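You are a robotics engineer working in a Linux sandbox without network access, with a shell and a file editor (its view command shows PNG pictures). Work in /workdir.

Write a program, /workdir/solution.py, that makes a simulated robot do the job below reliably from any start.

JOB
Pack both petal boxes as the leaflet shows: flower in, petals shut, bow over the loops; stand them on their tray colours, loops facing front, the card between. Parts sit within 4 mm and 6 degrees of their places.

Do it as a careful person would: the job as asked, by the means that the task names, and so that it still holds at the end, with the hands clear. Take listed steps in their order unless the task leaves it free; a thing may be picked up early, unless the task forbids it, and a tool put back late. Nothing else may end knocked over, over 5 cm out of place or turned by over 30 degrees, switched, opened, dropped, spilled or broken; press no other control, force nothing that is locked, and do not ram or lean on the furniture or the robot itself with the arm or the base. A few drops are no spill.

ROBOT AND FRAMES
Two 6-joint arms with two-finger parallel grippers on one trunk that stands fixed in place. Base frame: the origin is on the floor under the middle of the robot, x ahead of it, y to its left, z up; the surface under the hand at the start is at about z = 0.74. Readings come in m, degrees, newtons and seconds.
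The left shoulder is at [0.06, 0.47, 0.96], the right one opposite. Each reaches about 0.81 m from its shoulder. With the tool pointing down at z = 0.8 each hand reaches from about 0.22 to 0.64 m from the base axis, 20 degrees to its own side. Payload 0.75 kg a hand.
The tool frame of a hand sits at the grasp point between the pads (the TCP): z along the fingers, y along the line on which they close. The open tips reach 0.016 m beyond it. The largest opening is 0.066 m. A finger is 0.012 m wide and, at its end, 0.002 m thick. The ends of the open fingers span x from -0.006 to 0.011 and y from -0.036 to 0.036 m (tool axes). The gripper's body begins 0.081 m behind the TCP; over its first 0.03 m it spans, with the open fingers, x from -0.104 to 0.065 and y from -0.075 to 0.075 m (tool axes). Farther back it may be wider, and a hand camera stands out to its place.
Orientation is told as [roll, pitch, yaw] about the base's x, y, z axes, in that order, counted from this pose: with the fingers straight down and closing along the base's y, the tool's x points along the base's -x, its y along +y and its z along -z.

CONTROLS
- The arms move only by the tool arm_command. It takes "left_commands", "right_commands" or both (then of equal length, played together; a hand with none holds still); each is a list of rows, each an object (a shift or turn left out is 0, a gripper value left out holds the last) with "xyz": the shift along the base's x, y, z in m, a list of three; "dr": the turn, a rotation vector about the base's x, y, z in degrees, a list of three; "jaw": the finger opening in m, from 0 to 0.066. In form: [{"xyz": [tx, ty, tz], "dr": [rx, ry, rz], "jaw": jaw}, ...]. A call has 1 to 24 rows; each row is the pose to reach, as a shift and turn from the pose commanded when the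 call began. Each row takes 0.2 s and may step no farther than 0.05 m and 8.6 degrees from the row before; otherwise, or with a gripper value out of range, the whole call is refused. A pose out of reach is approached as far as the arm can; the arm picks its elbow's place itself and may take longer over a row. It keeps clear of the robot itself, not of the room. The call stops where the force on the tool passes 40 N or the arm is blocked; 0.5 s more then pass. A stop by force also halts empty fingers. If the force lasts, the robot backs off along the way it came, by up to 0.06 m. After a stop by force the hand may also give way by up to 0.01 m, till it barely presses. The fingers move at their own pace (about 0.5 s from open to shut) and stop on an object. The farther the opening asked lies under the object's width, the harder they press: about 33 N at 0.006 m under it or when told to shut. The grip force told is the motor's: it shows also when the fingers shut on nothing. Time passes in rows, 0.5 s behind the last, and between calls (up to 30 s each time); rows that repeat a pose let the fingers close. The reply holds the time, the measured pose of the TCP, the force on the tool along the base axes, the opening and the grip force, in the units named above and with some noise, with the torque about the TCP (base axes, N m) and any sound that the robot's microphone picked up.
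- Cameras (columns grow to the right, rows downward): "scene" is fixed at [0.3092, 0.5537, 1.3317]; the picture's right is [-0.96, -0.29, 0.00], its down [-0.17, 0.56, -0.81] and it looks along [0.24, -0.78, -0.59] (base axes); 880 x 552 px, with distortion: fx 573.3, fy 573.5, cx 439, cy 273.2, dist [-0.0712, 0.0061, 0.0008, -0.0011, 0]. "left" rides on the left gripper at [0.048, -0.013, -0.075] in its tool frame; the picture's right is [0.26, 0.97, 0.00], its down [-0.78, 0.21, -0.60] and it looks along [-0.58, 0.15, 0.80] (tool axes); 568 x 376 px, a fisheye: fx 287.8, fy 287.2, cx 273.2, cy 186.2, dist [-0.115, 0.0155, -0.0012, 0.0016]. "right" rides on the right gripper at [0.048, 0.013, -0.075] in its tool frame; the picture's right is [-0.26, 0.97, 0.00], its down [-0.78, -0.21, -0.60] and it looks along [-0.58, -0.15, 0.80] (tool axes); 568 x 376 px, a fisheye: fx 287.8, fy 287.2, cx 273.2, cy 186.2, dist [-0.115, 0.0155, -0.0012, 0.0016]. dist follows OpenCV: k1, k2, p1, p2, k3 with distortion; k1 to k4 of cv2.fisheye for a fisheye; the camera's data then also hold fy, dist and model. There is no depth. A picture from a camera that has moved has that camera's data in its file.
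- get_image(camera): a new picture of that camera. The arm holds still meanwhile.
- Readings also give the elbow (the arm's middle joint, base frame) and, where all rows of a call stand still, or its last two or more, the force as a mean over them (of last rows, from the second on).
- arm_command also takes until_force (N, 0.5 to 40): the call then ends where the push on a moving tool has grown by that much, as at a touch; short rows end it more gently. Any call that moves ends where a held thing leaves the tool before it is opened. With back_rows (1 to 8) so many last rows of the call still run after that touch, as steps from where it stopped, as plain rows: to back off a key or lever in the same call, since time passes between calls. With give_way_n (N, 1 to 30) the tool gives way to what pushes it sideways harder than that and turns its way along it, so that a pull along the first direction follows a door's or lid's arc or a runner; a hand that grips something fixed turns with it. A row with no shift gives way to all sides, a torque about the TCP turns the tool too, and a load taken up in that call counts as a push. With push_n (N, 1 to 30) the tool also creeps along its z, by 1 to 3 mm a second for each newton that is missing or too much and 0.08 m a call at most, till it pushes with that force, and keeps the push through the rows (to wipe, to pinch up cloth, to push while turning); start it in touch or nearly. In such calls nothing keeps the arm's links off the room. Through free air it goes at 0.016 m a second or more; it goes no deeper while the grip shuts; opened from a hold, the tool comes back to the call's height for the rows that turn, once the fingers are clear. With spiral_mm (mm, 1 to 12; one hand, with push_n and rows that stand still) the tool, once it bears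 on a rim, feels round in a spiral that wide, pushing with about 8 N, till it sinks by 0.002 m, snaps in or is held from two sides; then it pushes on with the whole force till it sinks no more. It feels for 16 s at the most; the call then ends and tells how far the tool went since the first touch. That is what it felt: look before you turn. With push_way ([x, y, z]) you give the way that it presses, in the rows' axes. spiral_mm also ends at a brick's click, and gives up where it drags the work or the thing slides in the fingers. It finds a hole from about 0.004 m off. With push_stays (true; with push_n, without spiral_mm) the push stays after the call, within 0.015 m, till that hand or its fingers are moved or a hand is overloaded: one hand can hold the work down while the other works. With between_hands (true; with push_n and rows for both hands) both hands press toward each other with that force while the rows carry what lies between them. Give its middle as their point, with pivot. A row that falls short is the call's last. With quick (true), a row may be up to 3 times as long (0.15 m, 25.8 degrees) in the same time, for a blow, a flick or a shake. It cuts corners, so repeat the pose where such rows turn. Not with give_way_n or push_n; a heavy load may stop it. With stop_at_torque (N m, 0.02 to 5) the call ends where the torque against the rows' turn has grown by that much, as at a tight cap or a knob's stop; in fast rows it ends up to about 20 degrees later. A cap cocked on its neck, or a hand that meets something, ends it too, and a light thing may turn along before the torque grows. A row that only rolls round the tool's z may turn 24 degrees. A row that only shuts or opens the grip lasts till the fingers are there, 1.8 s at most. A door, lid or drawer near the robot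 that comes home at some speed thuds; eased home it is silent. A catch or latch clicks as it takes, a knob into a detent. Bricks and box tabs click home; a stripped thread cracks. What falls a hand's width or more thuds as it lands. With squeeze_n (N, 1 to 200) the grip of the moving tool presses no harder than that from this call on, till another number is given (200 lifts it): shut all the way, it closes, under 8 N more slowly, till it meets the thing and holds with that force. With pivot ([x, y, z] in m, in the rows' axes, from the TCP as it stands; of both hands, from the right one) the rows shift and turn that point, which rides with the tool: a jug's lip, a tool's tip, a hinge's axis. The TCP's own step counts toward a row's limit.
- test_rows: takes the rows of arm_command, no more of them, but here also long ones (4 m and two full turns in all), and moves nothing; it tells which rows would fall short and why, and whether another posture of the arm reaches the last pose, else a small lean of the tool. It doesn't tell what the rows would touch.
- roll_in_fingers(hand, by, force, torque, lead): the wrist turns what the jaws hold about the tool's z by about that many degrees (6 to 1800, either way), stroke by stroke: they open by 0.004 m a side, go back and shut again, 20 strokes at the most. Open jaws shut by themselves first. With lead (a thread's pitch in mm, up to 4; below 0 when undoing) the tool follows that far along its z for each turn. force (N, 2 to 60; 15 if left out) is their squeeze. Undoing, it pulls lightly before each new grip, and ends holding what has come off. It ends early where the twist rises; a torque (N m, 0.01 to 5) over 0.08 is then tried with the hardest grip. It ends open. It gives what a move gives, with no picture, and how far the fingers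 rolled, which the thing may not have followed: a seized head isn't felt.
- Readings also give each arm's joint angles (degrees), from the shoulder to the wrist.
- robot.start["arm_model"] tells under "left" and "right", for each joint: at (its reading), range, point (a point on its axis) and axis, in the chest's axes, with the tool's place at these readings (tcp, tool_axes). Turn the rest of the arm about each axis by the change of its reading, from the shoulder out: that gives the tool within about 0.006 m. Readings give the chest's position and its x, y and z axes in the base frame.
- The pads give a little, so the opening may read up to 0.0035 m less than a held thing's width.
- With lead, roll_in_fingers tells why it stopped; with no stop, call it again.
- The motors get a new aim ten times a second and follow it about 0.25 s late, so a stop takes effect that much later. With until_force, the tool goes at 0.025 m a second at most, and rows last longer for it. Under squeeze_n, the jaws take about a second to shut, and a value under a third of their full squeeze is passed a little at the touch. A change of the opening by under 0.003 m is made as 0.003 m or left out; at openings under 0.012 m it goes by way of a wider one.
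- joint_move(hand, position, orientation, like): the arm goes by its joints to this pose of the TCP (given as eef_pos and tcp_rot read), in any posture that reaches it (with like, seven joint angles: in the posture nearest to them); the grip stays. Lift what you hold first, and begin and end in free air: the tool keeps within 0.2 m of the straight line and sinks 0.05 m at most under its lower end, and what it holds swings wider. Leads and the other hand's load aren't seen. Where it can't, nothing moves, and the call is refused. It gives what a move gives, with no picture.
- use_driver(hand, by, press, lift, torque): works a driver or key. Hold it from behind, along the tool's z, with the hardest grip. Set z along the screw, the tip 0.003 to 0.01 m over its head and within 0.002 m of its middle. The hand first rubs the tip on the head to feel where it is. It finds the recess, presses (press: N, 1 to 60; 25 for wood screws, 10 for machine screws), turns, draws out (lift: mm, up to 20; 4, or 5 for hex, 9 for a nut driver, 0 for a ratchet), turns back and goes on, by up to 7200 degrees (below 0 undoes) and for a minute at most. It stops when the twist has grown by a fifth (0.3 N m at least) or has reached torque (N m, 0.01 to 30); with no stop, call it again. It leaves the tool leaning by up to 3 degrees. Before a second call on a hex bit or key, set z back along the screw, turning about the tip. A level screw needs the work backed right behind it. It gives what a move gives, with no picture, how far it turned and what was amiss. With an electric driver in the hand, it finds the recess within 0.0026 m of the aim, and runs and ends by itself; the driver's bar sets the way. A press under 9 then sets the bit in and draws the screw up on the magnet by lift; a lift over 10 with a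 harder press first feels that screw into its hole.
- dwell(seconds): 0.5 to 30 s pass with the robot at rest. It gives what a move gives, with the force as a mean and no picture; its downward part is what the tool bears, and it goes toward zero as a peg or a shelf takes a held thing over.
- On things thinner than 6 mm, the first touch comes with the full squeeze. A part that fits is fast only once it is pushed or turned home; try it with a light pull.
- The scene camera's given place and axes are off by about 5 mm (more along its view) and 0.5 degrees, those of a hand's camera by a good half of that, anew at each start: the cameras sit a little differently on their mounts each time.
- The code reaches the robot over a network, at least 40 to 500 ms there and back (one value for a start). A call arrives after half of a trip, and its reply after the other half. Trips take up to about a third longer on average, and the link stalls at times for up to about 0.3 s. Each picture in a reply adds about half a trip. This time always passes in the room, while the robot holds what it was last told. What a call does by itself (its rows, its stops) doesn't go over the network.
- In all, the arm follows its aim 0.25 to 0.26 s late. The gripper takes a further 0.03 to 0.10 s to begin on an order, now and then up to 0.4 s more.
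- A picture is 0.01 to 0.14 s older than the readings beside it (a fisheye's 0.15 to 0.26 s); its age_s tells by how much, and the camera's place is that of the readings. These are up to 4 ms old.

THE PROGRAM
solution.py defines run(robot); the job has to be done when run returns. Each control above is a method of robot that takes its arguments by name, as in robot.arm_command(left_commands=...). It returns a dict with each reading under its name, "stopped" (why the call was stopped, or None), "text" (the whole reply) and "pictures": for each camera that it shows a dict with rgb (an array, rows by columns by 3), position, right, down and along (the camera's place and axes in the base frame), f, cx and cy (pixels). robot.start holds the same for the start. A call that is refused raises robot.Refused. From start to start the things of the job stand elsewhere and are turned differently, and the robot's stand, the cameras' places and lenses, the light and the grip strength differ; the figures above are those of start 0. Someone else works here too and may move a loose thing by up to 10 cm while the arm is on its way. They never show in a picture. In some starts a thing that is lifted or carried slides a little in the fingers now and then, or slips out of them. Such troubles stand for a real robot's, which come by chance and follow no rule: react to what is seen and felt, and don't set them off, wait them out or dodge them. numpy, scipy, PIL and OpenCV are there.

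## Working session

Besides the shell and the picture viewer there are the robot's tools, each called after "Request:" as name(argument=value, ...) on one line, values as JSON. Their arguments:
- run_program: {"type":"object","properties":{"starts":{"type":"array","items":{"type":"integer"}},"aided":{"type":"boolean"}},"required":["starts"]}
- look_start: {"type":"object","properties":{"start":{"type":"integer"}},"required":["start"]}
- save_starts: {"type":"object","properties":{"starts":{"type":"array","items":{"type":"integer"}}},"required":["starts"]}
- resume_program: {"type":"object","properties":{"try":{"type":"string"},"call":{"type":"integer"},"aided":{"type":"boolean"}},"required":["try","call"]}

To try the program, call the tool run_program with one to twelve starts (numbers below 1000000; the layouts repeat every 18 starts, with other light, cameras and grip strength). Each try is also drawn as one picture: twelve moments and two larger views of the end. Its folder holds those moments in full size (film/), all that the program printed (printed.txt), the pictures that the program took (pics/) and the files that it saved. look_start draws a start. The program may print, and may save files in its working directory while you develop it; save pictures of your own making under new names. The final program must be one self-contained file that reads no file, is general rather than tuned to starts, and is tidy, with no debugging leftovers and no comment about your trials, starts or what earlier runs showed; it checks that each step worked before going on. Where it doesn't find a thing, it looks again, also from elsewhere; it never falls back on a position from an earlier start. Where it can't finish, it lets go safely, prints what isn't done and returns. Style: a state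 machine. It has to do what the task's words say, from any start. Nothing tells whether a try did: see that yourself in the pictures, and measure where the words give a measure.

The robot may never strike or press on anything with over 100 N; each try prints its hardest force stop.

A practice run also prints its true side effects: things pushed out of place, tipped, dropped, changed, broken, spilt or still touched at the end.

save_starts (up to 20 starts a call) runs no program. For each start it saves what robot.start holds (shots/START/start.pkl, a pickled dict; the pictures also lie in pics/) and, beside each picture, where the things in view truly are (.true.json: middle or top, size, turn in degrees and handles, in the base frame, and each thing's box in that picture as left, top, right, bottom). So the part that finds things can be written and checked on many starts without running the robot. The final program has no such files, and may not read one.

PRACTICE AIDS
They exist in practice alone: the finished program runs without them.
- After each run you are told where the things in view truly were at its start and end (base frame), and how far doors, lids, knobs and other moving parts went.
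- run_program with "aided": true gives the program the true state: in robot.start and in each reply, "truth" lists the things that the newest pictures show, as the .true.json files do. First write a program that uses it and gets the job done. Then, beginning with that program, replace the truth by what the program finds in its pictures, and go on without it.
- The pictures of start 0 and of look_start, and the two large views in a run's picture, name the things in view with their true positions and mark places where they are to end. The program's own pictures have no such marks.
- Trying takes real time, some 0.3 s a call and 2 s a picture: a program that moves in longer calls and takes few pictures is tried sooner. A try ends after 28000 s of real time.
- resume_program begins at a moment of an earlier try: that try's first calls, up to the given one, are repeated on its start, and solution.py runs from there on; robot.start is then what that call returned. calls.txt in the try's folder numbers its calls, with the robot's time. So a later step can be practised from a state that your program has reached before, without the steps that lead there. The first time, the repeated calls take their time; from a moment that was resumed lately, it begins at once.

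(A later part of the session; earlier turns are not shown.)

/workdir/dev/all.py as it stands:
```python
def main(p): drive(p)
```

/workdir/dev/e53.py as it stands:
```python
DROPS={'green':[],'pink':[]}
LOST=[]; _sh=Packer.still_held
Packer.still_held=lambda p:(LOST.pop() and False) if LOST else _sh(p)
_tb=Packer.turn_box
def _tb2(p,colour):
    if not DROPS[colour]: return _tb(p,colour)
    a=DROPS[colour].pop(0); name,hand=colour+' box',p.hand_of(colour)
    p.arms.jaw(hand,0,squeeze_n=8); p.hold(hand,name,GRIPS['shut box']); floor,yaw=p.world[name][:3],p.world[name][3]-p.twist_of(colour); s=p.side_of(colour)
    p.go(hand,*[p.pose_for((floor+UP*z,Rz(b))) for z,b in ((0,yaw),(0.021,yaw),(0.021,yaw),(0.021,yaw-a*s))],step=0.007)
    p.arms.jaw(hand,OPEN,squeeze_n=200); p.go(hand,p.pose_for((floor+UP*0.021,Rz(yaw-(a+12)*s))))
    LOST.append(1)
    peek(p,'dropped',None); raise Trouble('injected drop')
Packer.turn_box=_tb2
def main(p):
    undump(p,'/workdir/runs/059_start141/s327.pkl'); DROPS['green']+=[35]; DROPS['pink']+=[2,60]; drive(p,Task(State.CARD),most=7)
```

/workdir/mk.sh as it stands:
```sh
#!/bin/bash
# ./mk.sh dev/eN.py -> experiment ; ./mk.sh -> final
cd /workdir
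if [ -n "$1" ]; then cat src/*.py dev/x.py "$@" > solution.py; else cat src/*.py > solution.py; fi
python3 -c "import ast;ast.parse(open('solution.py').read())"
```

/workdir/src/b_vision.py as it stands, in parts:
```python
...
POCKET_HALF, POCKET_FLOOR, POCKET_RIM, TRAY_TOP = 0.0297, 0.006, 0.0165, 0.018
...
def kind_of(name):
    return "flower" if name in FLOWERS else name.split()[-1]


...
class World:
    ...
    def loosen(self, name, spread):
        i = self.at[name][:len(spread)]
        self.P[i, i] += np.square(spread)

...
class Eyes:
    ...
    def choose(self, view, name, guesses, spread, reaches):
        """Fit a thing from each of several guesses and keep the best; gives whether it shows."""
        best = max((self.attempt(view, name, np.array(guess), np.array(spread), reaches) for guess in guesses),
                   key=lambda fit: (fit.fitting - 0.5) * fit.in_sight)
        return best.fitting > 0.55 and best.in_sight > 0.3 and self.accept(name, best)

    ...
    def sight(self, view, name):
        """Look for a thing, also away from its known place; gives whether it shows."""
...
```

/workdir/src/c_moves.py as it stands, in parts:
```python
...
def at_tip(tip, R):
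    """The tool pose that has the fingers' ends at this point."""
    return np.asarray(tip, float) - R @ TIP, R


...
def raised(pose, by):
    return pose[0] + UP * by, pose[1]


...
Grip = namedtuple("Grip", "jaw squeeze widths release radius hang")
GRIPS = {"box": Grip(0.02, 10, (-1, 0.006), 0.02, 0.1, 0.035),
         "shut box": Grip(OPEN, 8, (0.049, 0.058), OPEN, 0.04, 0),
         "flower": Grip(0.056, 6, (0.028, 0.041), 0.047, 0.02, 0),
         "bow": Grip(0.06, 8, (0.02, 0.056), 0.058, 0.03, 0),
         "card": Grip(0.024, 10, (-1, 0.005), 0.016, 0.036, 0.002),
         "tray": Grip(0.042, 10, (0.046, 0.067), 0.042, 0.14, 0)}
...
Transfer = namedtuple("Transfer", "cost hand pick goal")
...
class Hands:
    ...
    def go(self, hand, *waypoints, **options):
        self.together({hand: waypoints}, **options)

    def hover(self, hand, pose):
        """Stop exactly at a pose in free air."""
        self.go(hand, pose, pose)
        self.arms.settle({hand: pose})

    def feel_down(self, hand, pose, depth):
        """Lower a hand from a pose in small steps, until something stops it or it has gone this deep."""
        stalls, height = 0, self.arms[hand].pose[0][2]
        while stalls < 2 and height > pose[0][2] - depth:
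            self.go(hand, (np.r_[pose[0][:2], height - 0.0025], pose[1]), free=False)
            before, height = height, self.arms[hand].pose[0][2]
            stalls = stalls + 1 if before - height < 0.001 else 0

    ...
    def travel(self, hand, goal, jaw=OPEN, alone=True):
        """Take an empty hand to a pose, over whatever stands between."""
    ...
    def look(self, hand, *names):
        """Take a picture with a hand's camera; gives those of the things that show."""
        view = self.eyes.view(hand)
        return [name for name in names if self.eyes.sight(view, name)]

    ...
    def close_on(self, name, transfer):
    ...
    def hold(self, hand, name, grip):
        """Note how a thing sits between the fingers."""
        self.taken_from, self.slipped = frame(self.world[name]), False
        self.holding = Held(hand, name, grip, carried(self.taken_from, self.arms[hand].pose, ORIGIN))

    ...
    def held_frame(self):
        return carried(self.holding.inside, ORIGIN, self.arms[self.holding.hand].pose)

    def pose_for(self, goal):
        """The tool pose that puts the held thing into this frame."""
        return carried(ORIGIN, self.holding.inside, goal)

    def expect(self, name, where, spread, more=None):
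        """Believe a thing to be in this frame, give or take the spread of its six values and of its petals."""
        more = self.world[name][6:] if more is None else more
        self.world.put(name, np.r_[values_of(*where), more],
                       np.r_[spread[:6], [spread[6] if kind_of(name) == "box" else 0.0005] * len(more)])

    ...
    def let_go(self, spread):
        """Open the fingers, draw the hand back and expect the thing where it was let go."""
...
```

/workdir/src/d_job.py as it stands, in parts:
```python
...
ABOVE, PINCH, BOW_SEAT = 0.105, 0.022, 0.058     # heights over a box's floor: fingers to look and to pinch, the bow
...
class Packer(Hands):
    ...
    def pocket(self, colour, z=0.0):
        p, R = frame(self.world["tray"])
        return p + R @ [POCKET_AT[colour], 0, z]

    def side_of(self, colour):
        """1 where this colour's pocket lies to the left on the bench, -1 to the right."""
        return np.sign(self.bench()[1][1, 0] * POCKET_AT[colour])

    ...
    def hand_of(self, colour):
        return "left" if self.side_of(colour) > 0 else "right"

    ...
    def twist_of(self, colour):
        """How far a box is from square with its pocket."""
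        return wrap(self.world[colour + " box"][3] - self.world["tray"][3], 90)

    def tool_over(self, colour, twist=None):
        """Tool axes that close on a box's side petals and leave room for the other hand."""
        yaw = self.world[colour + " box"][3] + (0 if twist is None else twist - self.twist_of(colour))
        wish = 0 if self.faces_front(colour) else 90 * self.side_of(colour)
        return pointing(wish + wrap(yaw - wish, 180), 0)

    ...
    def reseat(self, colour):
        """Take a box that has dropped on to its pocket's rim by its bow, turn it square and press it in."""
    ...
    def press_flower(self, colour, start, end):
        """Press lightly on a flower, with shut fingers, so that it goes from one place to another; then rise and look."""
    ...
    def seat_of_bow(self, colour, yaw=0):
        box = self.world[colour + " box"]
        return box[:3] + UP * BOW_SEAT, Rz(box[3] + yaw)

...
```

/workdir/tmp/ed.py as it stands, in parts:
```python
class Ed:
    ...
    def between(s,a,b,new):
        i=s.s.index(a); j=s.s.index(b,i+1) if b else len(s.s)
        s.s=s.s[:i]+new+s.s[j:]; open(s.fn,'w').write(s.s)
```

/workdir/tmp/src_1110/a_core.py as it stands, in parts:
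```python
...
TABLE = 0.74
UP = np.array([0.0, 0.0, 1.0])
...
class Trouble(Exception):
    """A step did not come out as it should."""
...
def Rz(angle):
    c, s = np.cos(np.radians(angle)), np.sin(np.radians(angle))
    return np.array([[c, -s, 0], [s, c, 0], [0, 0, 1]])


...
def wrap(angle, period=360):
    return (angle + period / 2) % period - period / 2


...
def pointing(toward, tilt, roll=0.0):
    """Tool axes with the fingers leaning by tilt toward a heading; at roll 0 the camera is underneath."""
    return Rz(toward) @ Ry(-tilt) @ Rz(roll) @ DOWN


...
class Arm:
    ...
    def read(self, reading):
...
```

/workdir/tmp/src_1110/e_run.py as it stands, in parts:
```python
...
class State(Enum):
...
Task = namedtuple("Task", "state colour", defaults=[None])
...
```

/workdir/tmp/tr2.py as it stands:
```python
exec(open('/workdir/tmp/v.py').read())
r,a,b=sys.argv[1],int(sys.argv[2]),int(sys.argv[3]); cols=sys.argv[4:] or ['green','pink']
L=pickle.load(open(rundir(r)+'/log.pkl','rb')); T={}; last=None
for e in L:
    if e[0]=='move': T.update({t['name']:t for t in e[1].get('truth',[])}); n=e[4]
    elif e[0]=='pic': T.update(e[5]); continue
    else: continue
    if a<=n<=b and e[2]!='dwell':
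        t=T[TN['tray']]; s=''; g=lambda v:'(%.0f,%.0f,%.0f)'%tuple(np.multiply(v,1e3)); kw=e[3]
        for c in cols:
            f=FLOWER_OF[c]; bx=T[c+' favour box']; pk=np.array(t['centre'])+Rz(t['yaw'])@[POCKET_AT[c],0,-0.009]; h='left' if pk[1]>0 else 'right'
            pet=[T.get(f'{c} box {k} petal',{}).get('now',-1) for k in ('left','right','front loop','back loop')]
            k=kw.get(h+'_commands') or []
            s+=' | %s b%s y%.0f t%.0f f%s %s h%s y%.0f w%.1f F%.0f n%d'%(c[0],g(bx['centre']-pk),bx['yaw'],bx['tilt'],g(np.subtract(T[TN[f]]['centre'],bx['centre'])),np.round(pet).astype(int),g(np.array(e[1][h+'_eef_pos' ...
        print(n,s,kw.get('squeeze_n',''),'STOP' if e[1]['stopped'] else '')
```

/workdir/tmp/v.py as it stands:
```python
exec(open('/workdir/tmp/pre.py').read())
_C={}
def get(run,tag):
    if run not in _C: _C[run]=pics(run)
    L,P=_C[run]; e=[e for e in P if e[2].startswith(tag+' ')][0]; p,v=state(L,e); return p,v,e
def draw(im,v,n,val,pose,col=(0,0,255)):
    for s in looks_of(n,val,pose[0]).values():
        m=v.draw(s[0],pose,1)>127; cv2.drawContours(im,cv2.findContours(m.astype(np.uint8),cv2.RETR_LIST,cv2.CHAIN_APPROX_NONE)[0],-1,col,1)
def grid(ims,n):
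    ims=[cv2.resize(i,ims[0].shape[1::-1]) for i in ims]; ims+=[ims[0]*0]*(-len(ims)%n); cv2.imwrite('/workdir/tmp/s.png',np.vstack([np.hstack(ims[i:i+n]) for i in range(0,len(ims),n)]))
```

```bash
cd /workdir; cp -r src tmp/src_1230; cat > tmp/p62.py <<'EOF'
exec(open('/workdir/tmp/ed.py').read())
e=Ed('c_moves.py')
e('''         "flower": Grip(0.056''','''         "loops": Grip(0.026, 10, (-1, 0.007), 0.02, 0.04, 0),
         "flower": Grip(0.056''')
e('''    def close_on(self, name, transfer):
        hand, grip = transfer.hand, GRIPS[kind_of(name)]
''','''    def close_on(self, name, transfer, grip=None):
        hand, grip = transfer.hand, grip or GRIPS[kind_of(name)]
''')
e=Ed('d_job.py')
e('''ABOVE, PINCH, BOW_SEAT = 0.105, 0.022, 0.058     # heights over a box's floor: fingers to look and to pinch, the bow
''','''ABOVE, PINCH, LOOPS = 0.105, 0.022, 0.075        # the fingers' heights over a box's floor: to look, to pinch, to take the loops
BOW_SEAT = 0.058
''')
e('''        self.surveys = 0

''','''        self.unseated = set()       # the packed boxes that may not sit in their pockets
        self.surveys = 0

''')
e.between('''    def see_box(self, hand, colour):''','''    def press_flower(''','''    def see_packed_box(self, view, colour):
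        """The bow hides much of its box, but tells where it stands."""
        name, bow = colour + " box", self.bows[colour]
        self.expect(bow, self.seat_of_bow(colour), [0.004, 0.004, 0.006, 12, 3, 3] if colour in self.unseated else [0.003, 0.003, 0.0005, 2, 3, 3])
        if not self.eyes.sight(view, bow):
            return False
        floor, yaw = self.world[bow][:3] - UP * BOW_SEAT, self.world[name][3] + wrap(self.world[bow][3] - self.world[name][3], 180)
        if floor[2] > TABLE + POCKET_FLOOR + 0.005:
            self.unseated.add(colour)
        else:
            floor[2] = TABLE + POCKET_FLOOR
        self.expect(name, (floor, Rz(yaw)), [0.001, 0.001, 0.0003, 1.5, 0.2, 0.2, 4])
        if floor[2] == TABLE + POCKET_FLOOR and self.eyes.choose(
                view, name, [[*floor, yaw, 0, 0, 0, a, 0, b] for a, b in ((5, 5), (14, 14), (25, 4), (4, 25))],
                [0.0015, 0.0015, 0.0003, 1.5, 0.2, 0.2, 0.5, 6, 0.5, 6], (12, 8, 5, 3, 3)):
            self.unseated.discard(colour)
        self.wedged &= self.world[name][[7, 9]].sum() < 22 and colour not in self.unseated
        return True

    def see_box(self, hand, colour):
        name, view = colour + " box", self.eyes.view(hand)
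        self.world.loosen(name, [0.001, 0.001, 0.0003, 1.5, 0, 0, 4, 4, 4, 4])
        if not (self.see_packed_box(view, colour) if colour in self.bows else self.eyes.sight(view, name)):
            raise Trouble(f"the {name} does not show on the tray")

    def over_box(self, colour, alone=True):
        """Bring its hand over a box and look at it from there."""
        name, hand = colour + " box", self.hand_of(colour)
        for _ in range(4):
            place = self.world[name][:3]
            self.travel(hand, at_tip(place + UP * ABOVE, self.tool_over(colour)), alone=alone)
            self.see_box(hand, colour)
            if np.linalg.norm(self.world[name][:3] - place) < 0.008:
                return
        raise Trouble(f"the {name} does not stay in place")

''')
e('''            self.over_box(colour, alone=False)
''','''            self.over_box(colour, alone=False)
            if colour in self.unseated:
                raise Trouble(f"the {colour} box does not sit in its pocket")
''')
e('''    def turn_box(self, colour):''','''    def reseat(self, colour):
        """Take a packed box by its loops, square it and lower it into its pocket."""
        name, hand, wish = colour + " box", self.hand_of(colour), 45 * self.side_of(colour)

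        def pick():
            box = self.world[name]
            return at_tip(box[:3] + UP * LOOPS, pointing(wish + wrap(box[3] + 90 - wish, 180), 0))
        self.travel(hand, raised(pick(), 0.04))
        self.look(hand, "tray")
        self.see_box(hand, colour)
        floor, square = self.pocket(colour, POCKET_FLOOR), Rz(self.world[name][3] - self.twist_of(colour))
        self.close_on(name, Transfer(0, hand, pick(), None), GRIPS["loops"])
        p, R = self.holding.inside
        self.holding = self.holding._replace(inside=(p * [1, 0, 1], R))
        self.go(hand, raised(self.arms[hand].pose, floor[2] + 0.02 - self.world[name][2]), step=0.005)
        for aside in (0, 0.002, -0.002, 0.004, -0.004):
            above = self.pose_for((floor + square @ [aside, 0, 0.016], square))
            self.go(hand, raised(above, 0.004), step=0.005)
            self.hover(hand, above)
            self.feel_down(hand, above, 0.0155)
            if self.held_frame()[0][2] < floor[2] + 0.004:
                break
            self.go(hand, raised(above, 0.004), step=0.005, free=False)
        self.let_go([0.002, 0.002, 0.002, 2, 1, 1, 6])

    def seat(self):
        """See that boxes which have slipped from the fingers sit in their pockets again."""
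        for colour in sorted(self.unseated):
            self.over_box(colour)
            if colour in self.unseated:
                self.reseat(colour)

    def turn_box(self, colour):''')
e('''        self.hold(hand, name, GRIPS["shut box"])
''','''        self.hold(hand, name, GRIPS["shut box"])
        self.unseated.add(colour)
''')
e('''        self.holding = None
        self.expect(name, (floor, Rz(turned))''','''        self.holding = None
        self.unseated.discard(colour)
        self.expect(name, (floor, Rz(turned))''')
e('''        if grip is GRIPS["shut box"]:
            self.expect(name, (self.taken_from[0] + UP * 0.006, Rz(self.world[name][3])), [0.004, 0.004, 0.006, 12, 1, 1, 6], [0, 15, 0, 15])
''','''        if grip in (GRIPS["shut box"], GRIPS["loops"]):
            self.expect(name, (self.taken_from[0] + UP * 0.006, Rz(self.world[name][3])), [0.004, 0.004, 0.006, 12, 1, 1, 6], [0, 15, 0, 15])
''')
e=Ed('e_run.py')
e('''    STAND = "boxes''','''    SEAT = "packed boxes in their pockets"
    STAND = "boxes''')
e('''        Task(State.STAND), Task(State.CARD)''','''        Task(State.SEAT), Task(State.STAND), Task(State.CARD)''')
e('''State.BOW: packer.bow, State.STAND: packer.stand,
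            State.CARD: packer.card, State.UPRIGHT''','''State.BOW: packer.bow, State.SEAT: packer.seat,
            State.STAND: packer.stand, State.CARD: packer.card, State.UPRIGHT''')
e('''Task(State.FETCH_TRAY)}
        self.packer''','''Task(State.FETCH_TRAY), Task(State.SEAT)}
        self.packer''')
EOF
python3 tmp/p62.py; cat tmp/ed.py; sed -i 's/DROPS\[.green.\]+=\[35\]; DROPS\[.pink.\]+=\[2,60\]/DROPS["green"]+=[35]; DROPS["pink"]+=[2,60]/; s/p.hold(hand,name,GRIPS\[.shut box.\]);/p.hold(hand,name,GRIPS["shut box"]); p.unseated.add(colour);/' dev/e53.py; ./mk.sh dev/e53.py; grep -n "unseated" dev/e53.py | cut -c1-150
```

```text
class Ed:
    def __init__(s,fn): s.fn='/workdir/src/'+fn; s.s=open(s.fn).read()
    def __call__(s,a,b):
        assert s.s.count(a)==1,(s.s.count(a),a)
        s.s=s.s.replace(a,b); open(s.fn,'w').write(s.s)
    def between(s,a,b,new):
        i=s.s.index(a); j=s.s.index(b,i+1) if b else len(s.s)
        s.s=s.s[:i]+new+s.s[j:]; open(s.fn,'w').write(s.s)
8:    p.arms.jaw(hand,0,squeeze_n=8); p.hold(hand,name,GRIPS["shut box"]); p.unseated.add(colour); floor,yaw=p.world[name][:3],p.world[name][3]-p.twis
```

Request:
resume_program(try="runs/059_start141", call=327, aided=true)

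```text
start 141: the program ran to its end; ended at 766 s after 160 calls; force stops 0; side effects: none; picture: runs/062_start141/film.png
truly, at the start (base frame, m): wooden favour tray middle [0.594, -0.03, 0.749], turned -90.0 degrees; green favour box middle [0.326, -0.006, 0.74], turned -100.0 degrees; yellow wax rose middle [0.476, -0.049, 0.755], turned 175.0 degrees; ribbon bow middle [0.463, 0.188, 0.746], turned -11.0 degrees; pink favour box middle [0.463, -0.158, 0.74], turned -157.0 degrees; purple wax peony middle [0.443, -0.294, 0.75], turned -14.0 degrees; ribbon bow middle [0.352, -0.14, 0.746], turned -84.0 degrees; greeting card middle [0.584, -0.303, 0.773], turned -111.0 degrees; pink box left petal middle [0.482, -0.205, 0.752], turned to 72.2 degrees (shut 0.0, open 70.0); pink box back loop petal middle [0.411, -0.18, 0.757], turned to 72.1 degrees (shut 0.0, open 70.0); card holder middle [0.584, -0.303, 0.75], turned -111.0 degrees; pink box front loop petal middle [0.515, -0.136, 0.757], turned to 72.1 degrees (shut 0.0, open 70.0); pink box right petal middle [0.444, -0.112, 0.752], turned to 72.2 degrees (shut 0.0, open 70.0); green box front loop petal middle [0.335, 0.05, 0.757], turned to 72.1 degrees (shut 0.0, open 70.0); green box right petal middle [0.276, 0.002, 0.752], turned to 72.2 degrees (shut 0.0, open 70.0); green box left petal middle [0.376, -0.015, 0.752], turned to 72.2 degrees (shut 0.0, open 70.0)
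truly, at the end (base frame, m): wooden favour tray middle [0.334, 0.0, 0.749], turned -92.0 degrees; green favour box middle [0.338, 0.09, 0.746], turned -2.0 degrees; yellow wax rose middle [0.338, 0.09, 0.762], turned 52.0 degrees; ribbon bow middle [0.337, 0.09, 0.81], turned 178.0 degrees; pink favour box middle [0.331, -0.09, 0.758], turned -32.0 degrees; purple wax peony middle [0.328, -0.089, 0.769], turned 27.0 degrees; ribbon bow middle [0.331, -0.089, 0.822], turned -31.0 degrees; greeting card middle [0.584, -0.303, 0.773], turned -111.0 degrees; pink box back loop petal middle [0.349, -0.101, 0.791], turned to -0.0 degrees (shut 0.0, open 70.0); pink box front loop petal middle [0.312, -0.078, 0.791], turned to -0.0 degrees (shut 0.0, open 70.0); pink box right petal middle [0.307, -0.128, 0.777], turned to 52.9 degrees (shut 0.0, open 70.0); pink box left petal middle [0.354, -0.051, 0.777], turned to 53.1 degrees (shut 0.0, open 70.0); green box right petal middle [0.337, 0.06, 0.772], turned to 12.9 degrees (shut 0.0, open 70.0); green box back loop petal middle [0.359, 0.089, 0.779], turned to -0.0 degrees (shut 0.0, open 70.0); green box front loop petal middle [0.317, 0.091, 0.779], turned to -0.0 degrees (shut 0.0, open 70.0); green box left petal middle [0.339, 0.122, 0.772], turned to 16.7 degrees (shut 0.0, open 70.0)
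truly, parts that move: pink box left petal turns from 0 (shut) to 70 (open) degrees: 72.2 at the start, -0 to 72.2 on the way, 53.1 at the end; pink box back loop petal turns from 0 (shut) to 70 (open) degrees: 72.1 at the start, -0 to 72.1 on the way, -0 at the end; pink box front loop petal turns from 0 (shut) to 70 (open) degrees: 72.1 at the start, -0 to 72.1 on the way, -0 at the end; pink box right petal turns from 0 (shut) to 70 (open) degrees: 72.2 at the start, -0 to 72.2 on the way, 52.9 at the end; green box front loop petal turns from 0 (shut) to 70 (open) degrees: 72.1 at the start, -0.1 to 72.1 on the way, -0 at the end; green box right petal turns from 0 (shut) to 70 (open) degrees: 72.2 at the start, -0 to 72.2 on the way, 12.9 at the end; green box left petal turns from 0 (shut) to 70 (open) degrees: 72.2 at the start, -0 to 72.2 on the way, 16.7 at the end; green box back loop petal turns from 0 (shut) to 70 (open) degrees: -0 at the start, -0.1 to -0 on the way, -0 at the end
STAND: injected drop
STAND: injected drop
STAND: injected drop
SEAT: the right arm cannot follow a path
SEAT: the right arm cannot follow a path
SEAT: the right arm cannot follow a path
SEAT: the right arm cannot follow a path
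```

```bash
cd /workdir; grep -v " box: fit" runs/062_start141/notes.txt | cut -c1-200; python3 tmp/tr2.py 62:141 364 392 green | cut -c1-200
```

```text
  c331 r first bow: fit 97 sight 99 sur 1 [333.4 -90.5 804.   85.3  -2.1  -1.8] true [331 -88 810] yaw -96.0 tilt 1.0 
  c334 l second bow: fit 84 sight 98 sur 0 [337.8  89.5 804.  -88.1   0.6  -0.8] true [338  91 810] yaw -89.0 tilt 0.0 
  G c341 t550 g [4.5 7.6] true [-0.0, 4.5, -0.0, 7.3] yaw 91.0 -87.9 tray [0.335, 0.001] -92.0 hand [338.1  92.5 784. ] card 0 fl [-1.  0.]
  G c343 t551 p [7.  5.4] true [-0.0, 7.0, -0.0, 5.3] yaw -96.0 84.2 tray [0.335, 0.001] -92.0 hand [333.1 -94.  784. ] card 0 fl [-1.  0.]
dropped t 564 tray [0.334, 0.001] -92.0 ('g', 52.0, [-0.0, 9.6, -0.0, 10.0]) ('p', -95.0, [-0.0, -0.0, -0.0, -0.0])
!! STAND: injected drop
== call 353 t 564 real 62 STAND  -> RECOVER
== call 363 t 582 real 86 RECOVER  -> SURVEY
== call 364 t 582 real 88 SURVEY  -> CLEAR
== call 364 t 582 real 88 CLEAR  -> FETCH_TRAY
== call 364 t 582 real 88 FETCH_TRAY  -> SEAT
  c367 l second bow: fit 91 sight 88 sur 2 [ 337.    89.2  815.1 -127.     1.2   -1.1] true [336  89 822] yaw -128.0 tilt 4.0 
  c370 l tray: fit 44 sight 51 sur 0 [335.2  -0.7 740.  -91.4   0.   -0. ] true [334   0 749] yaw -92.0 tilt 0.0 
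  c372 l second bow: fit 90 sight 99 sur 1 [ 336.4   88.2  817.6 -128.     2.2    0.5] true [336  89 822] yaw -128.0 tilt 4.0 
== call 393 t 616 real 145 SEAT  -> STAND
  c396 l second bow: fit 77 sight 86 sur 0 [337.8  88.4 805.6 -92.5   0.3  -0.8] true [338  89 810] yaw -92.0 tilt 2.0 
  c399 r first bow: fit 96 sight 92 sur 1 [333.  -90.7 804.   85.8  -2.4  -1.7] true [331 -89 810] yaw -95.0 tilt 4.0 
dropped t 657 tray [0.334, 0.0] -92.0 ('g', -2.0, [-0.0, -0.0, -0.0, -0.0]) ('p', -94.0, [-0.0, 4.1, -0.0, 14.0])
!! STAND: injected drop
== call 417 t 657 real 215 STAND  -> RECOVER
== call 427 t 674 real 236 RECOVER  -> SURVEY
== call 428 t 674 real 238 SURVEY  -> CLEAR
== call 428 t 674 real 238 CLEAR  -> FETCH_TRAY
== call 428 t 674 real 238 FETCH_TRAY  -> SEAT
  c431 r first bow: fit 98 sight 80 sur 2 [333.8 -90.8 806.1  86.8  -0.6  -0.3] true [332 -90 810] yaw -94.0 tilt 1.0 
== call 431 t 680 real 243 SEAT  -> STAND
  c434 r first bow: fit 94 sight 92 sur 1 [334.6 -91.2 804.   87.3  -1.5  -1.3] true [332 -90 810] yaw -94.0 tilt 1.0 
  c437 l second bow: fit 79 sight 87 sur 0 [337.5  88.3 804.  177.8  -0.8  -0.5] true [337  89 810] yaw 178.0 tilt 4.0 
dropped t 704 tray [0.334, 0.0] -92.0 ('g', -2.0, [-0.0, -0.0, -0.0, -0.0]) ('p', -32.0, [-0.0, 7.6, -0.0, 11.1])
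!! STAND: injected drop
== call 445 t 704 real 283 STAND  -> RECOVER
== call 455 t 721 real 305 RECOVER  -> SURVEY
== call 456 t 721 real 307 SURVEY  -> CLEAR
== call 456 t 721 real 307 CLEAR  -> FETCH_TRAY
== call 456 t 721 real 307 FETCH_TRAY  -> SEAT
  c459 r first bow: fit 99 sight 100 sur 1 [333.7 -91.5 813.4 149.8  -0.6  -1.2] true [331 -89 822] yaw -31.0 tilt 1.0 
!! SEAT: the right arm cannot follow a path
== call 459 t 727 real 313 SEAT  -> RECOVER
== call 464 t 734 real 322 RECOVER  -> SURVEY
== call 465 t 734 real 323 SURVEY  -> CLEAR
== call 465 t 734 real 323 CLEAR  -> FETCH_TRAY
== call 465 t 734 real 323 FETCH_TRAY  -> SEAT
  c468 r first bow: fit 96 sight 100 sur 1 [333.8 -91.7 813.7 150.8  -0.1  -2.1] true [331 -89 822] yaw -31.0 tilt 1.0 
!! SEAT: the right arm cannot follow a path
== call 468 t 740 real 330 SEAT  -> RECOVER
== call 473 t 747 real 337 RECOVER  -> SURVEY
== call 474 t 747 real 339 SURVEY  -> CLEAR
== call 474 t 747 real 339 CLEAR  -> FETCH_TRAY
== call 474 t 747 real 339 FETCH_TRAY  -> SEAT
  c477 r first bow: fit 99 sight 100 sur 1 [333.9 -91.7 813.8 150.7  -0.2  -2.3] true [331 -89 822] yaw -31.0 tilt 1.0 
!! SEAT: the right arm cannot follow a path
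== call 477 t 752 real 345 SEAT  -> RECOVER
== call 482 t 760 real 354 RECOVER  -> SURVEY
== call 483 t 760 real 355 SURVEY  -> CLEAR
== call 483 t 760 real 355 CLEAR  -> FETCH_TRAY
== call 483 t 760 real 355 FETCH_TRAY  -> SEAT
  c486 r first bow: fit 97 sight 100 sur 1 [334.  -91.6 813.7 150.7  -0.1  -2.5] true [331 -89 822] yaw -31.0 tilt 1.0 
!! SEAT: the right arm cannot follow a path
== call 486 t 766 real 362 SEAT  -> RECOVER
END tray [0.334, 0.0] -92 | g [0, 1] z6 yaw 0 tilt 0 [-0.0, 16.7, -0.0, 12.9] fl [0, 0] z16 t0 bow [0, -1] z64 y0 t4 | p [0, 0] z18 yaw -30 tilt 0 [-0.0, 53.1, -0.0, 52.9] fl [-1, -3] z11 t0 bow [-1, 
365  | g b(-0,0,18) y52 t0 f(0,1,16) [53 53  0  0] h(1,-3,130) y39 w65.7 F2 n16  
368  | g b(-0,0,18) y52 t0 f(0,1,16) [53 53  0  0] h(3,-6,146) y-39 w65.7 F2 n17  
373  | g b(-0,0,18) y52 t0 f(0,1,16) [53 53  0  0] h(0,-7,135) y-40 w48.3 F3 n3 10 
374  | g b(-0,0,18) y52 t0 f(0,1,16) [53 53  0  0] h(0,-8,106) y-40 w27.4 F2 n4  
375  | g b(-0,0,19) y52 t0 f(0,0,15) [53 53  0  0] h(-1,-6,105) y-40 w2.3 F-1 n1 10 
376  | g b(1,0,26) y52 t0 f(0,0,15) [53 53  0  0] h(-0,-7,112) y-40 w2.7 F-3 n2  
377  | g b(1,1,25) y88 t0 f(-1,0,15) [53 54  0  0] h(0,-4,111) y-4 w2.7 F-2 n5  
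378  | g b(-0,1,21) y89 t0 f(0,0,16) [54 54  0  0] h(0,-5,108) y-3 w2.7 F2 n2  
379  | g b(1,1,20) y88 t0 f(0,0,16) [54 54  0  0] h(1,-5,106) y-3 w2.7 F2 n1  
380  | g b(1,1,19) y88 t0 f(0,0,15) [54 54  0  0] h(1,-5,105) y-4 w2.7 F2 n1  
381  | g b(1,1,17) y88 t0 f(0,0,15) [54 54  0  0] h(1,-4,103) y-4 w2.7 F2 n1  
382  | g b(1,1,16) y88 t0 f(0,0,15) [54 54  0  0] h(1,-5,102) y-4 w2.7 F3 n1  
383  | g b(1,1,14) y88 t0 f(0,0,15) [54 48  0  0] h(1,-5,100) y-4 w2.7 F2 n1  
384  | g b(1,1,13) y88 t0 f(0,-1,15) [49 34  0  0] h(1,-5,100) y-4 w2.7 F3 n1  
385  | g b(-0,1,11) y88 t0 f(0,0,15) [22 29  0  0] h(0,-5,97) y-4 w2.7 F2 n1  
386  | g b(1,0,10) y88 t0 f(0,0,15) [20 20  0  0] h(0,-5,96) y-4 w2.7 F2 n1  
387  | g b(1,0,8) y88 t0 f(0,0,15) [21 13  0  0] h(1,-5,94) y-4 w2.7 F3 n1  
388  | g b(1,0,7) y88 t0 f(0,0,15) [18 11  0  0] h(1,-5,93) y-4 w2.7 F2 n1  
389  | g b(1,0,6) y88 t0 f(0,0,16) [18 10  0  0] h(1,-6,92) y-4 w2.7 F5 n1  
390  | g b(2,0,6) y88 t0 f(-1,0,15) [18  9  0  0] h(1,-6,92) y-4 w2.7 F6 n1  
391  | g b(2,0,6) y88 t0 f(-1,0,16) [19  9  0  0] h(0,-5,91) y-4 w19.8 F2 n1  
392  | g b(2,0,6) y88 t0 f(-1,0,16) [19  9  0  0] h(1,-6,121) y-4 w19.8 F-5 n3  
```

```bash
cd /workdir; python3 - <<'EOF'
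exec(open('/workdir/tmp/ed.py').read())
e=Ed('d_job.py')
e('''name, hand, wish = colour + " box", self.hand_of(colour), 45 * self.side_of(colour)''','''name, hand = colour + " box", self.hand_of(colour)''')
e('''pointing(wish + wrap(box[3] + 90 - wish, 180), 0))''','''pointing(wrap(box[3] + 90, 180), 0))''')
EOF
sed -i 's/DROPS\["green"\]+=\[35\]; DROPS\["pink"\]+=\[2,60\]/DROPS["green"]+=[12,80]; DROPS["pink"]+=[60]/' dev/e53.py; tail -1 dev/e53.py; ./mk.sh dev/e53.py
```

```text
    undump(p,'/workdir/runs/059_start141/s327.pkl'); DROPS["green"]+=[12,80]; DROPS["pink"]+=[60]; drive(p,Task(State.CARD),most=7)
```

Request:
resume_program(try="runs/059_start141", call=327, aided=true)

```text
start 141: the program ran to its end; ended at 776 s after 168 calls; force stops 0; side effects: none; picture: runs/063_start141/film.png
truly, at the start (base frame, m): wooden favour tray middle [0.594, -0.03, 0.749], turned -90.0 degrees; green favour box middle [0.326, -0.006, 0.74], turned -100.0 degrees; yellow wax rose middle [0.476, -0.049, 0.755], turned 175.0 degrees; ribbon bow middle [0.463, 0.188, 0.746], turned -11.0 degrees; pink favour box middle [0.463, -0.158, 0.74], turned -157.0 degrees; purple wax peony middle [0.443, -0.294, 0.75], turned -14.0 degrees; ribbon bow middle [0.352, -0.14, 0.746], turned -84.0 degrees; greeting card middle [0.584, -0.303, 0.773], turned -111.0 degrees; pink box left petal middle [0.482, -0.205, 0.752], turned to 72.2 degrees (shut 0.0, open 70.0); pink box back loop petal middle [0.411, -0.18, 0.757], turned to 72.1 degrees (shut 0.0, open 70.0); card holder middle [0.584, -0.303, 0.75], turned -111.0 degrees; pink box front loop petal middle [0.515, -0.136, 0.757], turned to 72.1 degrees (shut 0.0, open 70.0); pink box right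 petal middle [0.444, -0.112, 0.752], turned to 72.2 degrees (shut 0.0, open 70.0); green box front loop petal middle [0.335, 0.05, 0.757], turned to 72.1 degrees (shut 0.0, open 70.0); green box right petal middle [0.276, 0.002, 0.752], turned to 72.2 degrees (shut 0.0, open 70.0); green box left petal middle [0.376, -0.015, 0.752], turned to 72.2 degrees (shut 0.0, open 70.0)
truly, at the end (base frame, m): wooden favour tray middle [0.335, 0.001, 0.749], turned -92.0 degrees; green favour box middle [0.337, 0.09, 0.746], turned 2.0 degrees; yellow wax rose middle [0.333, 0.093, 0.762], turned 58.0 degrees; ribbon bow middle [0.338, 0.09, 0.81], turned -178.0 degrees; pink favour box middle [0.332, -0.089, 0.746], turned -6.0 degrees; ribbon bow middle [0.333, -0.09, 0.81], turned -6.0 degrees; greeting card middle [0.584, -0.303, 0.773], turned -111.0 degrees; green box back loop petal middle [0.359, 0.091, 0.779], turned to -0.0 degrees (shut 0.0, open 70.0); pink box back loop petal middle [0.353, -0.091, 0.779], turned to -0.0 degrees (shut 0.0, open 70.0); pink box front loop petal middle [0.311, -0.087, 0.779], turned to -0.0 degrees (shut 0.0, open 70.0); green box front loop petal middle [0.316, 0.09, 0.779], turned to -0.0 degrees (shut 0.0, open 70.0); green box right petal middle [0.338, 0.064, 0.772], turned to 3.8 degrees (shut 0.0, open 70.0); pink box left petal middle [0.335, -0.063, 0.772], turned to 4.3 degrees (shut 0.0, open 70.0); pink box right petal middle [0.33, -0.116, 0.772], turned to 5.5 degrees (shut 0.0, open 70.0); green box left petal middle [0.336, 0.118, 0.772], turned to 6.0 degrees (shut 0.0, open 70.0); card holder middle [0.584, -0.303, 0.75], turned -111.0 degrees
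truly, parts that move: pink box left petal turns from 0 (shut) to 70 (open) degrees: 72.2 at the start, -0 to 72.2 on the way, 4.3 at the end; pink box back loop petal turns from 0 (shut) to 70 (open) degrees: 72.1 at the start, -0.1 to 72.1 on the way, -0 at the end; pink box front loop petal turns from 0 (shut) to 70 (open) degrees: 72.1 at the start, -0.1 to 72.1 on the way, -0 at the end; pink box right petal turns from 0 (shut) to 70 (open) degrees: 72.2 at the start, -0 to 72.2 on the way, 5.5 at the end; green box front loop petal turns from 0 (shut) to 70 (open) degrees: 72.1 at the start, -0 to 72.1 on the way, -0 at the end; green box right petal turns from 0 (shut) to 70 (open) degrees: 72.2 at the start, -0 to 72.2 on the way, 3.8 at the end; green box left petal turns from 0 (shut) to 70 (open) degrees: 72.2 at the start, -0 to 72.2 on the way, 6 at the end; green box back loop petal turns from 0 (shut) to 70 (open) degrees: -0 at the start, -0 to -0 on the way, -0 at the end
STAND: injected drop
STAND: injected drop
STAND: injected drop
```

```bash
cd /workdir; grep -v " box: fit" runs/063_start141/notes.txt | grep -v "^== .*\(SURVEY\|FETCH\)" | cut -c1-260
```

```text
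  c331 r first bow: fit 97 sight 99 sur 1 [333.4 -90.5 804.   85.4  -2.3  -1.5] true [331 -88 810] yaw -96.0 tilt 1.0 
  c334 l second bow: fit 84 sight 98 sur 0 [337.8  89.5 804.  -88.5   0.8  -0.5] true [338  91 810] yaw -89.0 tilt 0.0 
  G c342 t550 g [4.4 7.5] true [-0.0, 4.5, -0.0, 7.3] yaw 91.0 -87.9 tray [0.335, 0.001] -92.0 hand [338.1  92.7 784.9] card 0 fl [-1.  0.]
  G c344 t552 p [6.9 2.1] true [-0.0, 7.0, -0.0, 5.3] yaw -96.0 84.2 tray [0.335, 0.001] -92.0 hand [333.7 -92.6 784.4] card 0 fl [-1.  0.]
dropped t 565 tray [0.335, 0.001] -92.0 ('g', 75.0, [-0.0, 8.0, -0.0, 11.3]) ('p', -96.0, [-0.0, -0.0, -0.0, -0.0])
!! STAND: injected drop
== call 354 t 565 real 64 STAND  -> RECOVER
  c368 l second bow: fit 94 sight 93 sur 2 [ 336.5   91.1  814.3 -104.7    0.2   -0.3] true [337  92 822] yaw -105.0 tilt 4.0 
  c371 l tray: fit 94 sight 100 sur 0 [335.1  -0.4 740.  -91.5  -0.   -0. ] true [335   1 749] yaw -92.0 tilt 0.0 
  c373 l second bow: fit 88 sight 100 sur 1 [ 336.4   90.5  816.3 -103.3   -0.8    2. ] true [337  92 822] yaw -105.0 tilt 4.0 
== call 389 t 613 real 144 SEAT  -> STAND
  c392 l second bow: fit 84 sight 86 sur 0 [338.1  90.  805.1 -92.2  -0.6  -0.4] true [339  92 810] yaw -92.0 tilt 4.0 
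  c395 r first bow: fit 94 sight 95 sur 1 [333.2 -90.3 804.   85.9  -2.3  -1.2] true [331 -88 810] yaw -95.0 tilt 4.0 
dropped t 644 tray [0.335, 0.001] -92.0 ('g', -2.0, [-0.0, 18.4, -0.0, 10.2]) ('p', -95.0, [-0.0, -0.0, -0.0, -0.0])
!! STAND: injected drop
== call 406 t 644 real 199 STAND  -> RECOVER
  c420 l second bow: fit 90 sight 84 sur 1 [337.3  88.3 805.9 177.5  -0.3  -0.3] true [337  89 810] yaw 178.0 tilt 0.0 
== call 420 t 666 real 235 SEAT  -> STAND
  c423 l second bow: fit 84 sight 88 sur 1 [337.7  87.6 804.  177.2  -1.3  -1.1] true [337  89 810] yaw 178.0 tilt 0.0 
  c426 r first bow: fit 91 sight 99 sur 1 [333.5 -90.5 804.   86.3  -1.7  -0.7] true [332 -88 810] yaw -95.0 tilt 4.0 
dropped t 691 tray [0.335, 0.001] -92.0 ('g', -2.0, [-0.0, -0.0, -0.0, -0.0]) ('p', -32.0, [-0.0, 10.3, -0.0, 8.8])
!! STAND: injected drop
== call 434 t 691 real 281 STAND  -> RECOVER
  c448 r first bow: fit 99 sight 100 sur 2 [333.5 -92.8 813.5 149.   -0.7  -0.7] true [331 -91 822] yaw -32.0 tilt 1.0 
  c451 r tray: fit 92 sight 100 sur 0 [335.3   0.1 740.  -91.6  -0.    0. ] true [335   1 749] yaw -92.0 tilt 0.0 
  c453 r first bow: fit 89 sight 86 sur 1 [332.  -92.5 817.3 148.5  -1.5   0.6] true [331 -91 822] yaw -32.0 tilt 1.0 
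== call 471 t 741 real 364 SEAT  -> STAND
  c474 r first bow: fit 98 sight 99 sur 1 [334.3 -88.8 803.1 179.5   2.   -0.7] true [332 -87 810] yaw -2.0 tilt 1.0 
  c477 l second bow: fit 93 sight 82 sur 0 [337.9  89.6 804.  176.9  -1.4   0.1] true [338  92 810] yaw 178.0 tilt 4.0 
  G c491 t772 g [3.9 5.9] true [-0.0, 3.8, -0.0, 6.0] yaw 2.0 -176.9 tray [0.335, 0.001] -92.0 hand [342.8  87.  784.9] card 0 fl [-4.  3.]
  G c493 t774 p [5.4 4.2] true [-0.0, 5.5, -0.0, 4.3] yaw -6.0 174.1 tray [0.335, 0.001] -92.0 hand [338.7 -90.1 784.8] card 0 fl [0. 0.]
== call 494 t 776 real 425 STAND  -> CARD
END tray [0.335, 0.001] -92 | g [1, -1] z6 yaw 4 tilt 0 [-0.0, 6.0, -0.0, 3.8] fl [-3, -4] z16 t0 bow [0, 1] z64 y0 t3 | p [0, 0] z6 yaw -4 tilt 0 [-0.0, 4.3, -0.0, 5.5] fl [0, 0] z11 t0 bow [1, 1] z64 y0 t4 | card [295, 259] z33 y-19 t0
```

```bash
cd /workdir; cat tmp/tr2.py; python3 tmp/tr2.py 63:141 346 494 green | awk '{k=$7; if(k!=p){print prev; print $0}; p=k; prev=$0}' | cut -c1-160 | head -60
```

```text
exec(open('/workdir/tmp/v.py').read())
r,a,b=sys.argv[1],int(sys.argv[2]),int(sys.argv[3]); cols=sys.argv[4:] or ['green','pink']
L=pickle.load(open(rundir(r)+'/log.pkl','rb')); T={}; last=None
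for e in L:
    if e[0]=='move': T.update({t['name']:t for t in e[1].get('truth',[])}); n=e[4]
    elif e[0]=='pic': T.update(e[5]); continue
    else: continue
    if a<=n<=b and e[2]!='dwell':
        t=T[TN['tray']]; s=''; g=lambda v:'(%.0f,%.0f,%.0f)'%tuple(np.multiply(v,1e3)); kw=e[3]
        for c in cols:
            f=FLOWER_OF[c]; bx=T[c+' favour box']; pk=np.array(t['centre'])+Rz(t['yaw'])@[POCKET_AT[c],0,-0.009]; h='left' if pk[1]>0 else 'right'
            pet=[T.get(f'{c} box {k} petal',{}).get('now',-1) for k in ('left','right','front loop','back loop')]
            k=kw.get(h+'_commands') or []
            s+=' | %s b%s y%.0f t%.0f f%s %s h%s y%.0f w%.1f F%.0f n%d'%(c[0],g(bx['centre']-pk),bx['yaw'],bx['tilt'],g(np.subtract(T[TN[f]]['centre'],bx['centre'])),np.round(pet).astype(int),g(np.array(e[1][h+'_eef_pos'])-pk),e[1][h+'_tcp_rot'][2],e[1][h+'_gripper_width']*1e3,e[1][h+'_wrist_force'][2],len(k))
        print(n,s,kw.get('squeeze_n',''),'STOP' if e[1]['stopped'] else '')

346  | g b(1,0,6) y91 t0 f(-1,0,16) [7 4 0 0] h(-3,-1,41) y90 w66.1 F2 n2  
349  | g b(1,0,6) y91 t0 f(-1,0,16) [7 4 0 0] h(-3,-2,41) y90 w66.1 F-0 n2  
350  | g b(-1,0,7) y91 t0 f(1,0,15) [0 0 0 0] h(-3,-1,41) y90 w54.0 F0 n1 3 
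351  | g b(-1,0,7) y91 t0 f(1,0,15) [0 0 0 0] h(-3,-2,41) y90 w54.0 F-1 n1 8 
352  | g b(-1,0,28) y76 t0 f(1,0,-6) [0 0 0 0] h(-2,-2,62) y74 w54.0 F1 n8  
352  | g b(-1,0,28) y76 t0 f(1,0,-6) [0 0 0 0] h(-2,-2,62) y74 w54.0 F1 n8  
353  | g b(-1,0,18) y75 t0 f(1,0,4) [12 13  0  0] h(-2,-2,62) y74 w65.7 F1 n1 200 
369  | g b(-1,0,18) y75 t0 f(1,0,4) [54 54  0  0] h(1,-4,145) y-17 w65.7 F2 n17  
374  | g b(-1,0,18) y75 t0 f(-1,0,16) [54 54  0  0] h(1,-5,134) y-15 w47.9 F2 n3 10 
375  | g b(-1,0,18) y75 t0 f(-1,0,16) [54 54  0  0] h(2,-5,107) y-16 w27.0 F1 n4  
376  | g b(-2,1,19) y76 t1 f(0,1,15) [54 55  0  0] h(0,-4,104) y-16 w2.7 F0 n1 10 
376  | g b(-2,1,19) y76 t1 f(0,1,15) [54 55  0  0] h(0,-4,104) y-16 w2.7 F0 n1 10 
377  | g b(-1,1,26) y76 t1 f(0,0,15) [55 55  0  0] h(1,-4,112) y-16 w2.7 F-4 n2  
377  | g b(-1,1,26) y76 t1 f(0,0,15) [55 55  0  0] h(1,-4,112) y-16 w2.7 F-4 n2  
378  | g b(-0,0,27) y87 t1 f(-1,0,15) [55 55  0  0] h(1,-5,113) y-4 w2.7 F-1 n2  
378  | g b(-0,0,27) y87 t1 f(-1,0,15) [55 55  0  0] h(1,-5,113) y-4 w2.7 F-1 n2  
379  | g b(-1,0,22) y88 t1 f(0,0,15) [55 55  0  0] h(1,-5,108) y-4 w2.7 F2 n2  
380  | g b(-1,1,19) y87 t1 f(0,0,15) [55 55  0  0] h(1,-4,104) y-4 w2.7 F2 n1  
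381  | g b(-0,-1,17) y87 t1 f(0,1,15) [55 55  0  0] h(1,-5,103) y-4 w2.7 F3 n1  
381  | g b(-0,-1,17) y87 t1 f(0,1,15) [55 55  0  0] h(1,-5,103) y-4 w2.7 F3 n1  
382  | g b(-0,-1,15) y88 t1 f(0,0,15) [55 47  0  0] h(2,-6,100) y-4 w2.7 F2 n1  
382  | g b(-0,-1,15) y88 t1 f(0,0,15) [55 47  0  0] h(2,-6,100) y-4 w2.7 F2 n1  
383  | g b(-0,-1,13) y87 t1 f(-1,1,15) [42 35  0  0] h(2,-5,98) y-4 w2.7 F2 n1  
383  | g b(-0,-1,13) y87 t1 f(-1,1,15) [42 35  0  0] h(2,-5,98) y-4 w2.7 F2 n1  
384  | g b(-1,0,10) y87 t1 f(0,0,15) [16 23  0  0] h(1,-5,95) y-4 w2.7 F2 n1  
384  | g b(-1,0,10) y87 t1 f(0,0,15) [16 23  0  0] h(1,-5,95) y-4 w2.7 F2 n1  
385  | g b(-0,0,7) y88 t1 f(-1,1,16) [16 17  0  0] h(1,-5,93) y-4 w2.7 F2 n1  
385  | g b(-0,0,7) y88 t1 f(-1,1,16) [16 17  0  0] h(1,-5,93) y-4 w2.7 F2 n1  
386  | g b(-0,0,7) y88 t1 f(0,1,15) [17 12  0  0] h(2,-5,92) y-4 w2.7 F3 n1  
386  | g b(-0,0,7) y88 t1 f(0,1,15) [17 12  0  0] h(2,-5,92) y-4 w2.7 F3 n1  
387  | g b(1,0,6) y88 t0 f(-1,1,16) [17 12  0  0] h(2,-6,92) y-4 w19.8 F3 n1  
402  | g b(1,0,6) y88 t0 f(-1,1,16) [0 0 0 0] h(-1,-1,41) y86 w54.0 F0 n1 3 
403  | g b(1,1,7) y88 t0 f(-1,0,15) [0 0 0 0] h(-1,-0,42) y86 w53.6 F-0 n1 8 
403  | g b(1,1,7) y88 t0 f(-1,0,15) [0 0 0 0] h(-1,-0,42) y86 w53.6 F-0 n1 8 
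404  | g b(2,0,28) y8 t0 f(-2,1,-6) [0 0 0 0] h(4,-5,64) y6 w53.6 F0 n17  
404  | g b(2,0,28) y8 t0 f(-2,1,-6) [0 0 0 0] h(4,-5,64) y6 w53.6 F0 n17  
405  | g b(-1,-1,6) y-2 t0 f(1,2,16) [16 10  0  0] h(4,-5,64) y6 w66.1 F1 n1 200 
416  | g b(-1,-1,6) y-2 t0 f(1,2,16) [19 11  0  0] h(-62,362,213) y-2 w66.1 F0 n0  
418  | g b(-1,-1,6) y-2 t0 f(-4,3,16) [19 11  0  0] h(1,-5,131) y-6 w66.1 F2 n16  
429  | g b(-1,-1,6) y-2 t0 f(-4,3,16) [17  4  0  0] h(1,-4,41) y-4 w63.5 F-1 n2  
430  | g b(-1,2,7) y-2 t0 f(-4,2,15) [0 0 0 0] h(1,-4,41) y-5 w54.0 F0 n1 3 
437  | g b(-1,1,7) y-2 t0 f(-4,2,15) [0 0 0 0] h(1,-5,42) y-5 w54.0 F-0 n0 200 
438  | g b(-1,1,6) y-2 t0 f(-4,2,16) [ 5 15  0  0] h(1,-6,41) y-5 w66.1 F0 n2  
482  | g b(-1,1,6) y-2 t0 f(-4,2,16) [ 6 14  0  0] h(1,-6,42) y-5 w63.5 F0 n2  
483  | g b(-1,-1,7) y-3 t0 f(-4,2,15) [0 0 0 0] h(1,-7,42) y-5 w53.6 F1 n1 3 
484  | g b(-1,-1,7) y-3 t0 f(-4,2,15) [0 0 0 0] h(1,-7,42) y-5 w53.6 F0 n2  
485  | g b(-2,-1,7) y-3 t0 f(-3,3,15) [0 0 0 0] h(1,-6,42) y-5 w53.2 F-0 n1 20 
485  | g b(-2,-1,7) y-3 t0 f(-3,3,15) [0 0 0 0] h(1,-6,42) y-5 w53.2 F-0 n1 20 
486  | g b(-1,0,7) y4 t0 f(-3,2,15) [0 0 0 0] h(2,-6,42) y2 w53.2 F-0 n3  
486  | g b(-1,0,7) y4 t0 f(-3,2,15) [0 0 0 0] h(2,-6,42) y2 w53.2 F-0 n3  
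487  | g b(-1,0,7) y3 t0 f(-4,2,15) [0 0 0 0] h(3,-6,42) y5 w54.3 F0 n2 1.5 
487  | g b(-1,0,7) y3 t0 f(-4,2,15) [0 0 0 0] h(3,-6,42) y5 w54.3 F0 n2 1.5 
488  | g b(-1,-1,6) y2 t0 f(-4,3,16) [6 4 0 0] h(2,-6,42) y6 w66.1 F1 n2  
```

```bash
cd /workdir; ./mk.sh dev/all.py; cat dev/sum.sh
```

```text
#!/bin/bash
# dev/sum.sh RUN : troubles and verdict of each start
for d in /workdir/runs/$1_start*; do echo "=== $(basename $d) $(grep '^== call' $d/notes.txt | tail -1 | cut -c3-40)"; grep -E '^(!!|END|  call|Traceback)' $d/notes.txt | cut -c1-${2:-330} | uniq -c | sed 's/^ *//'; done
```

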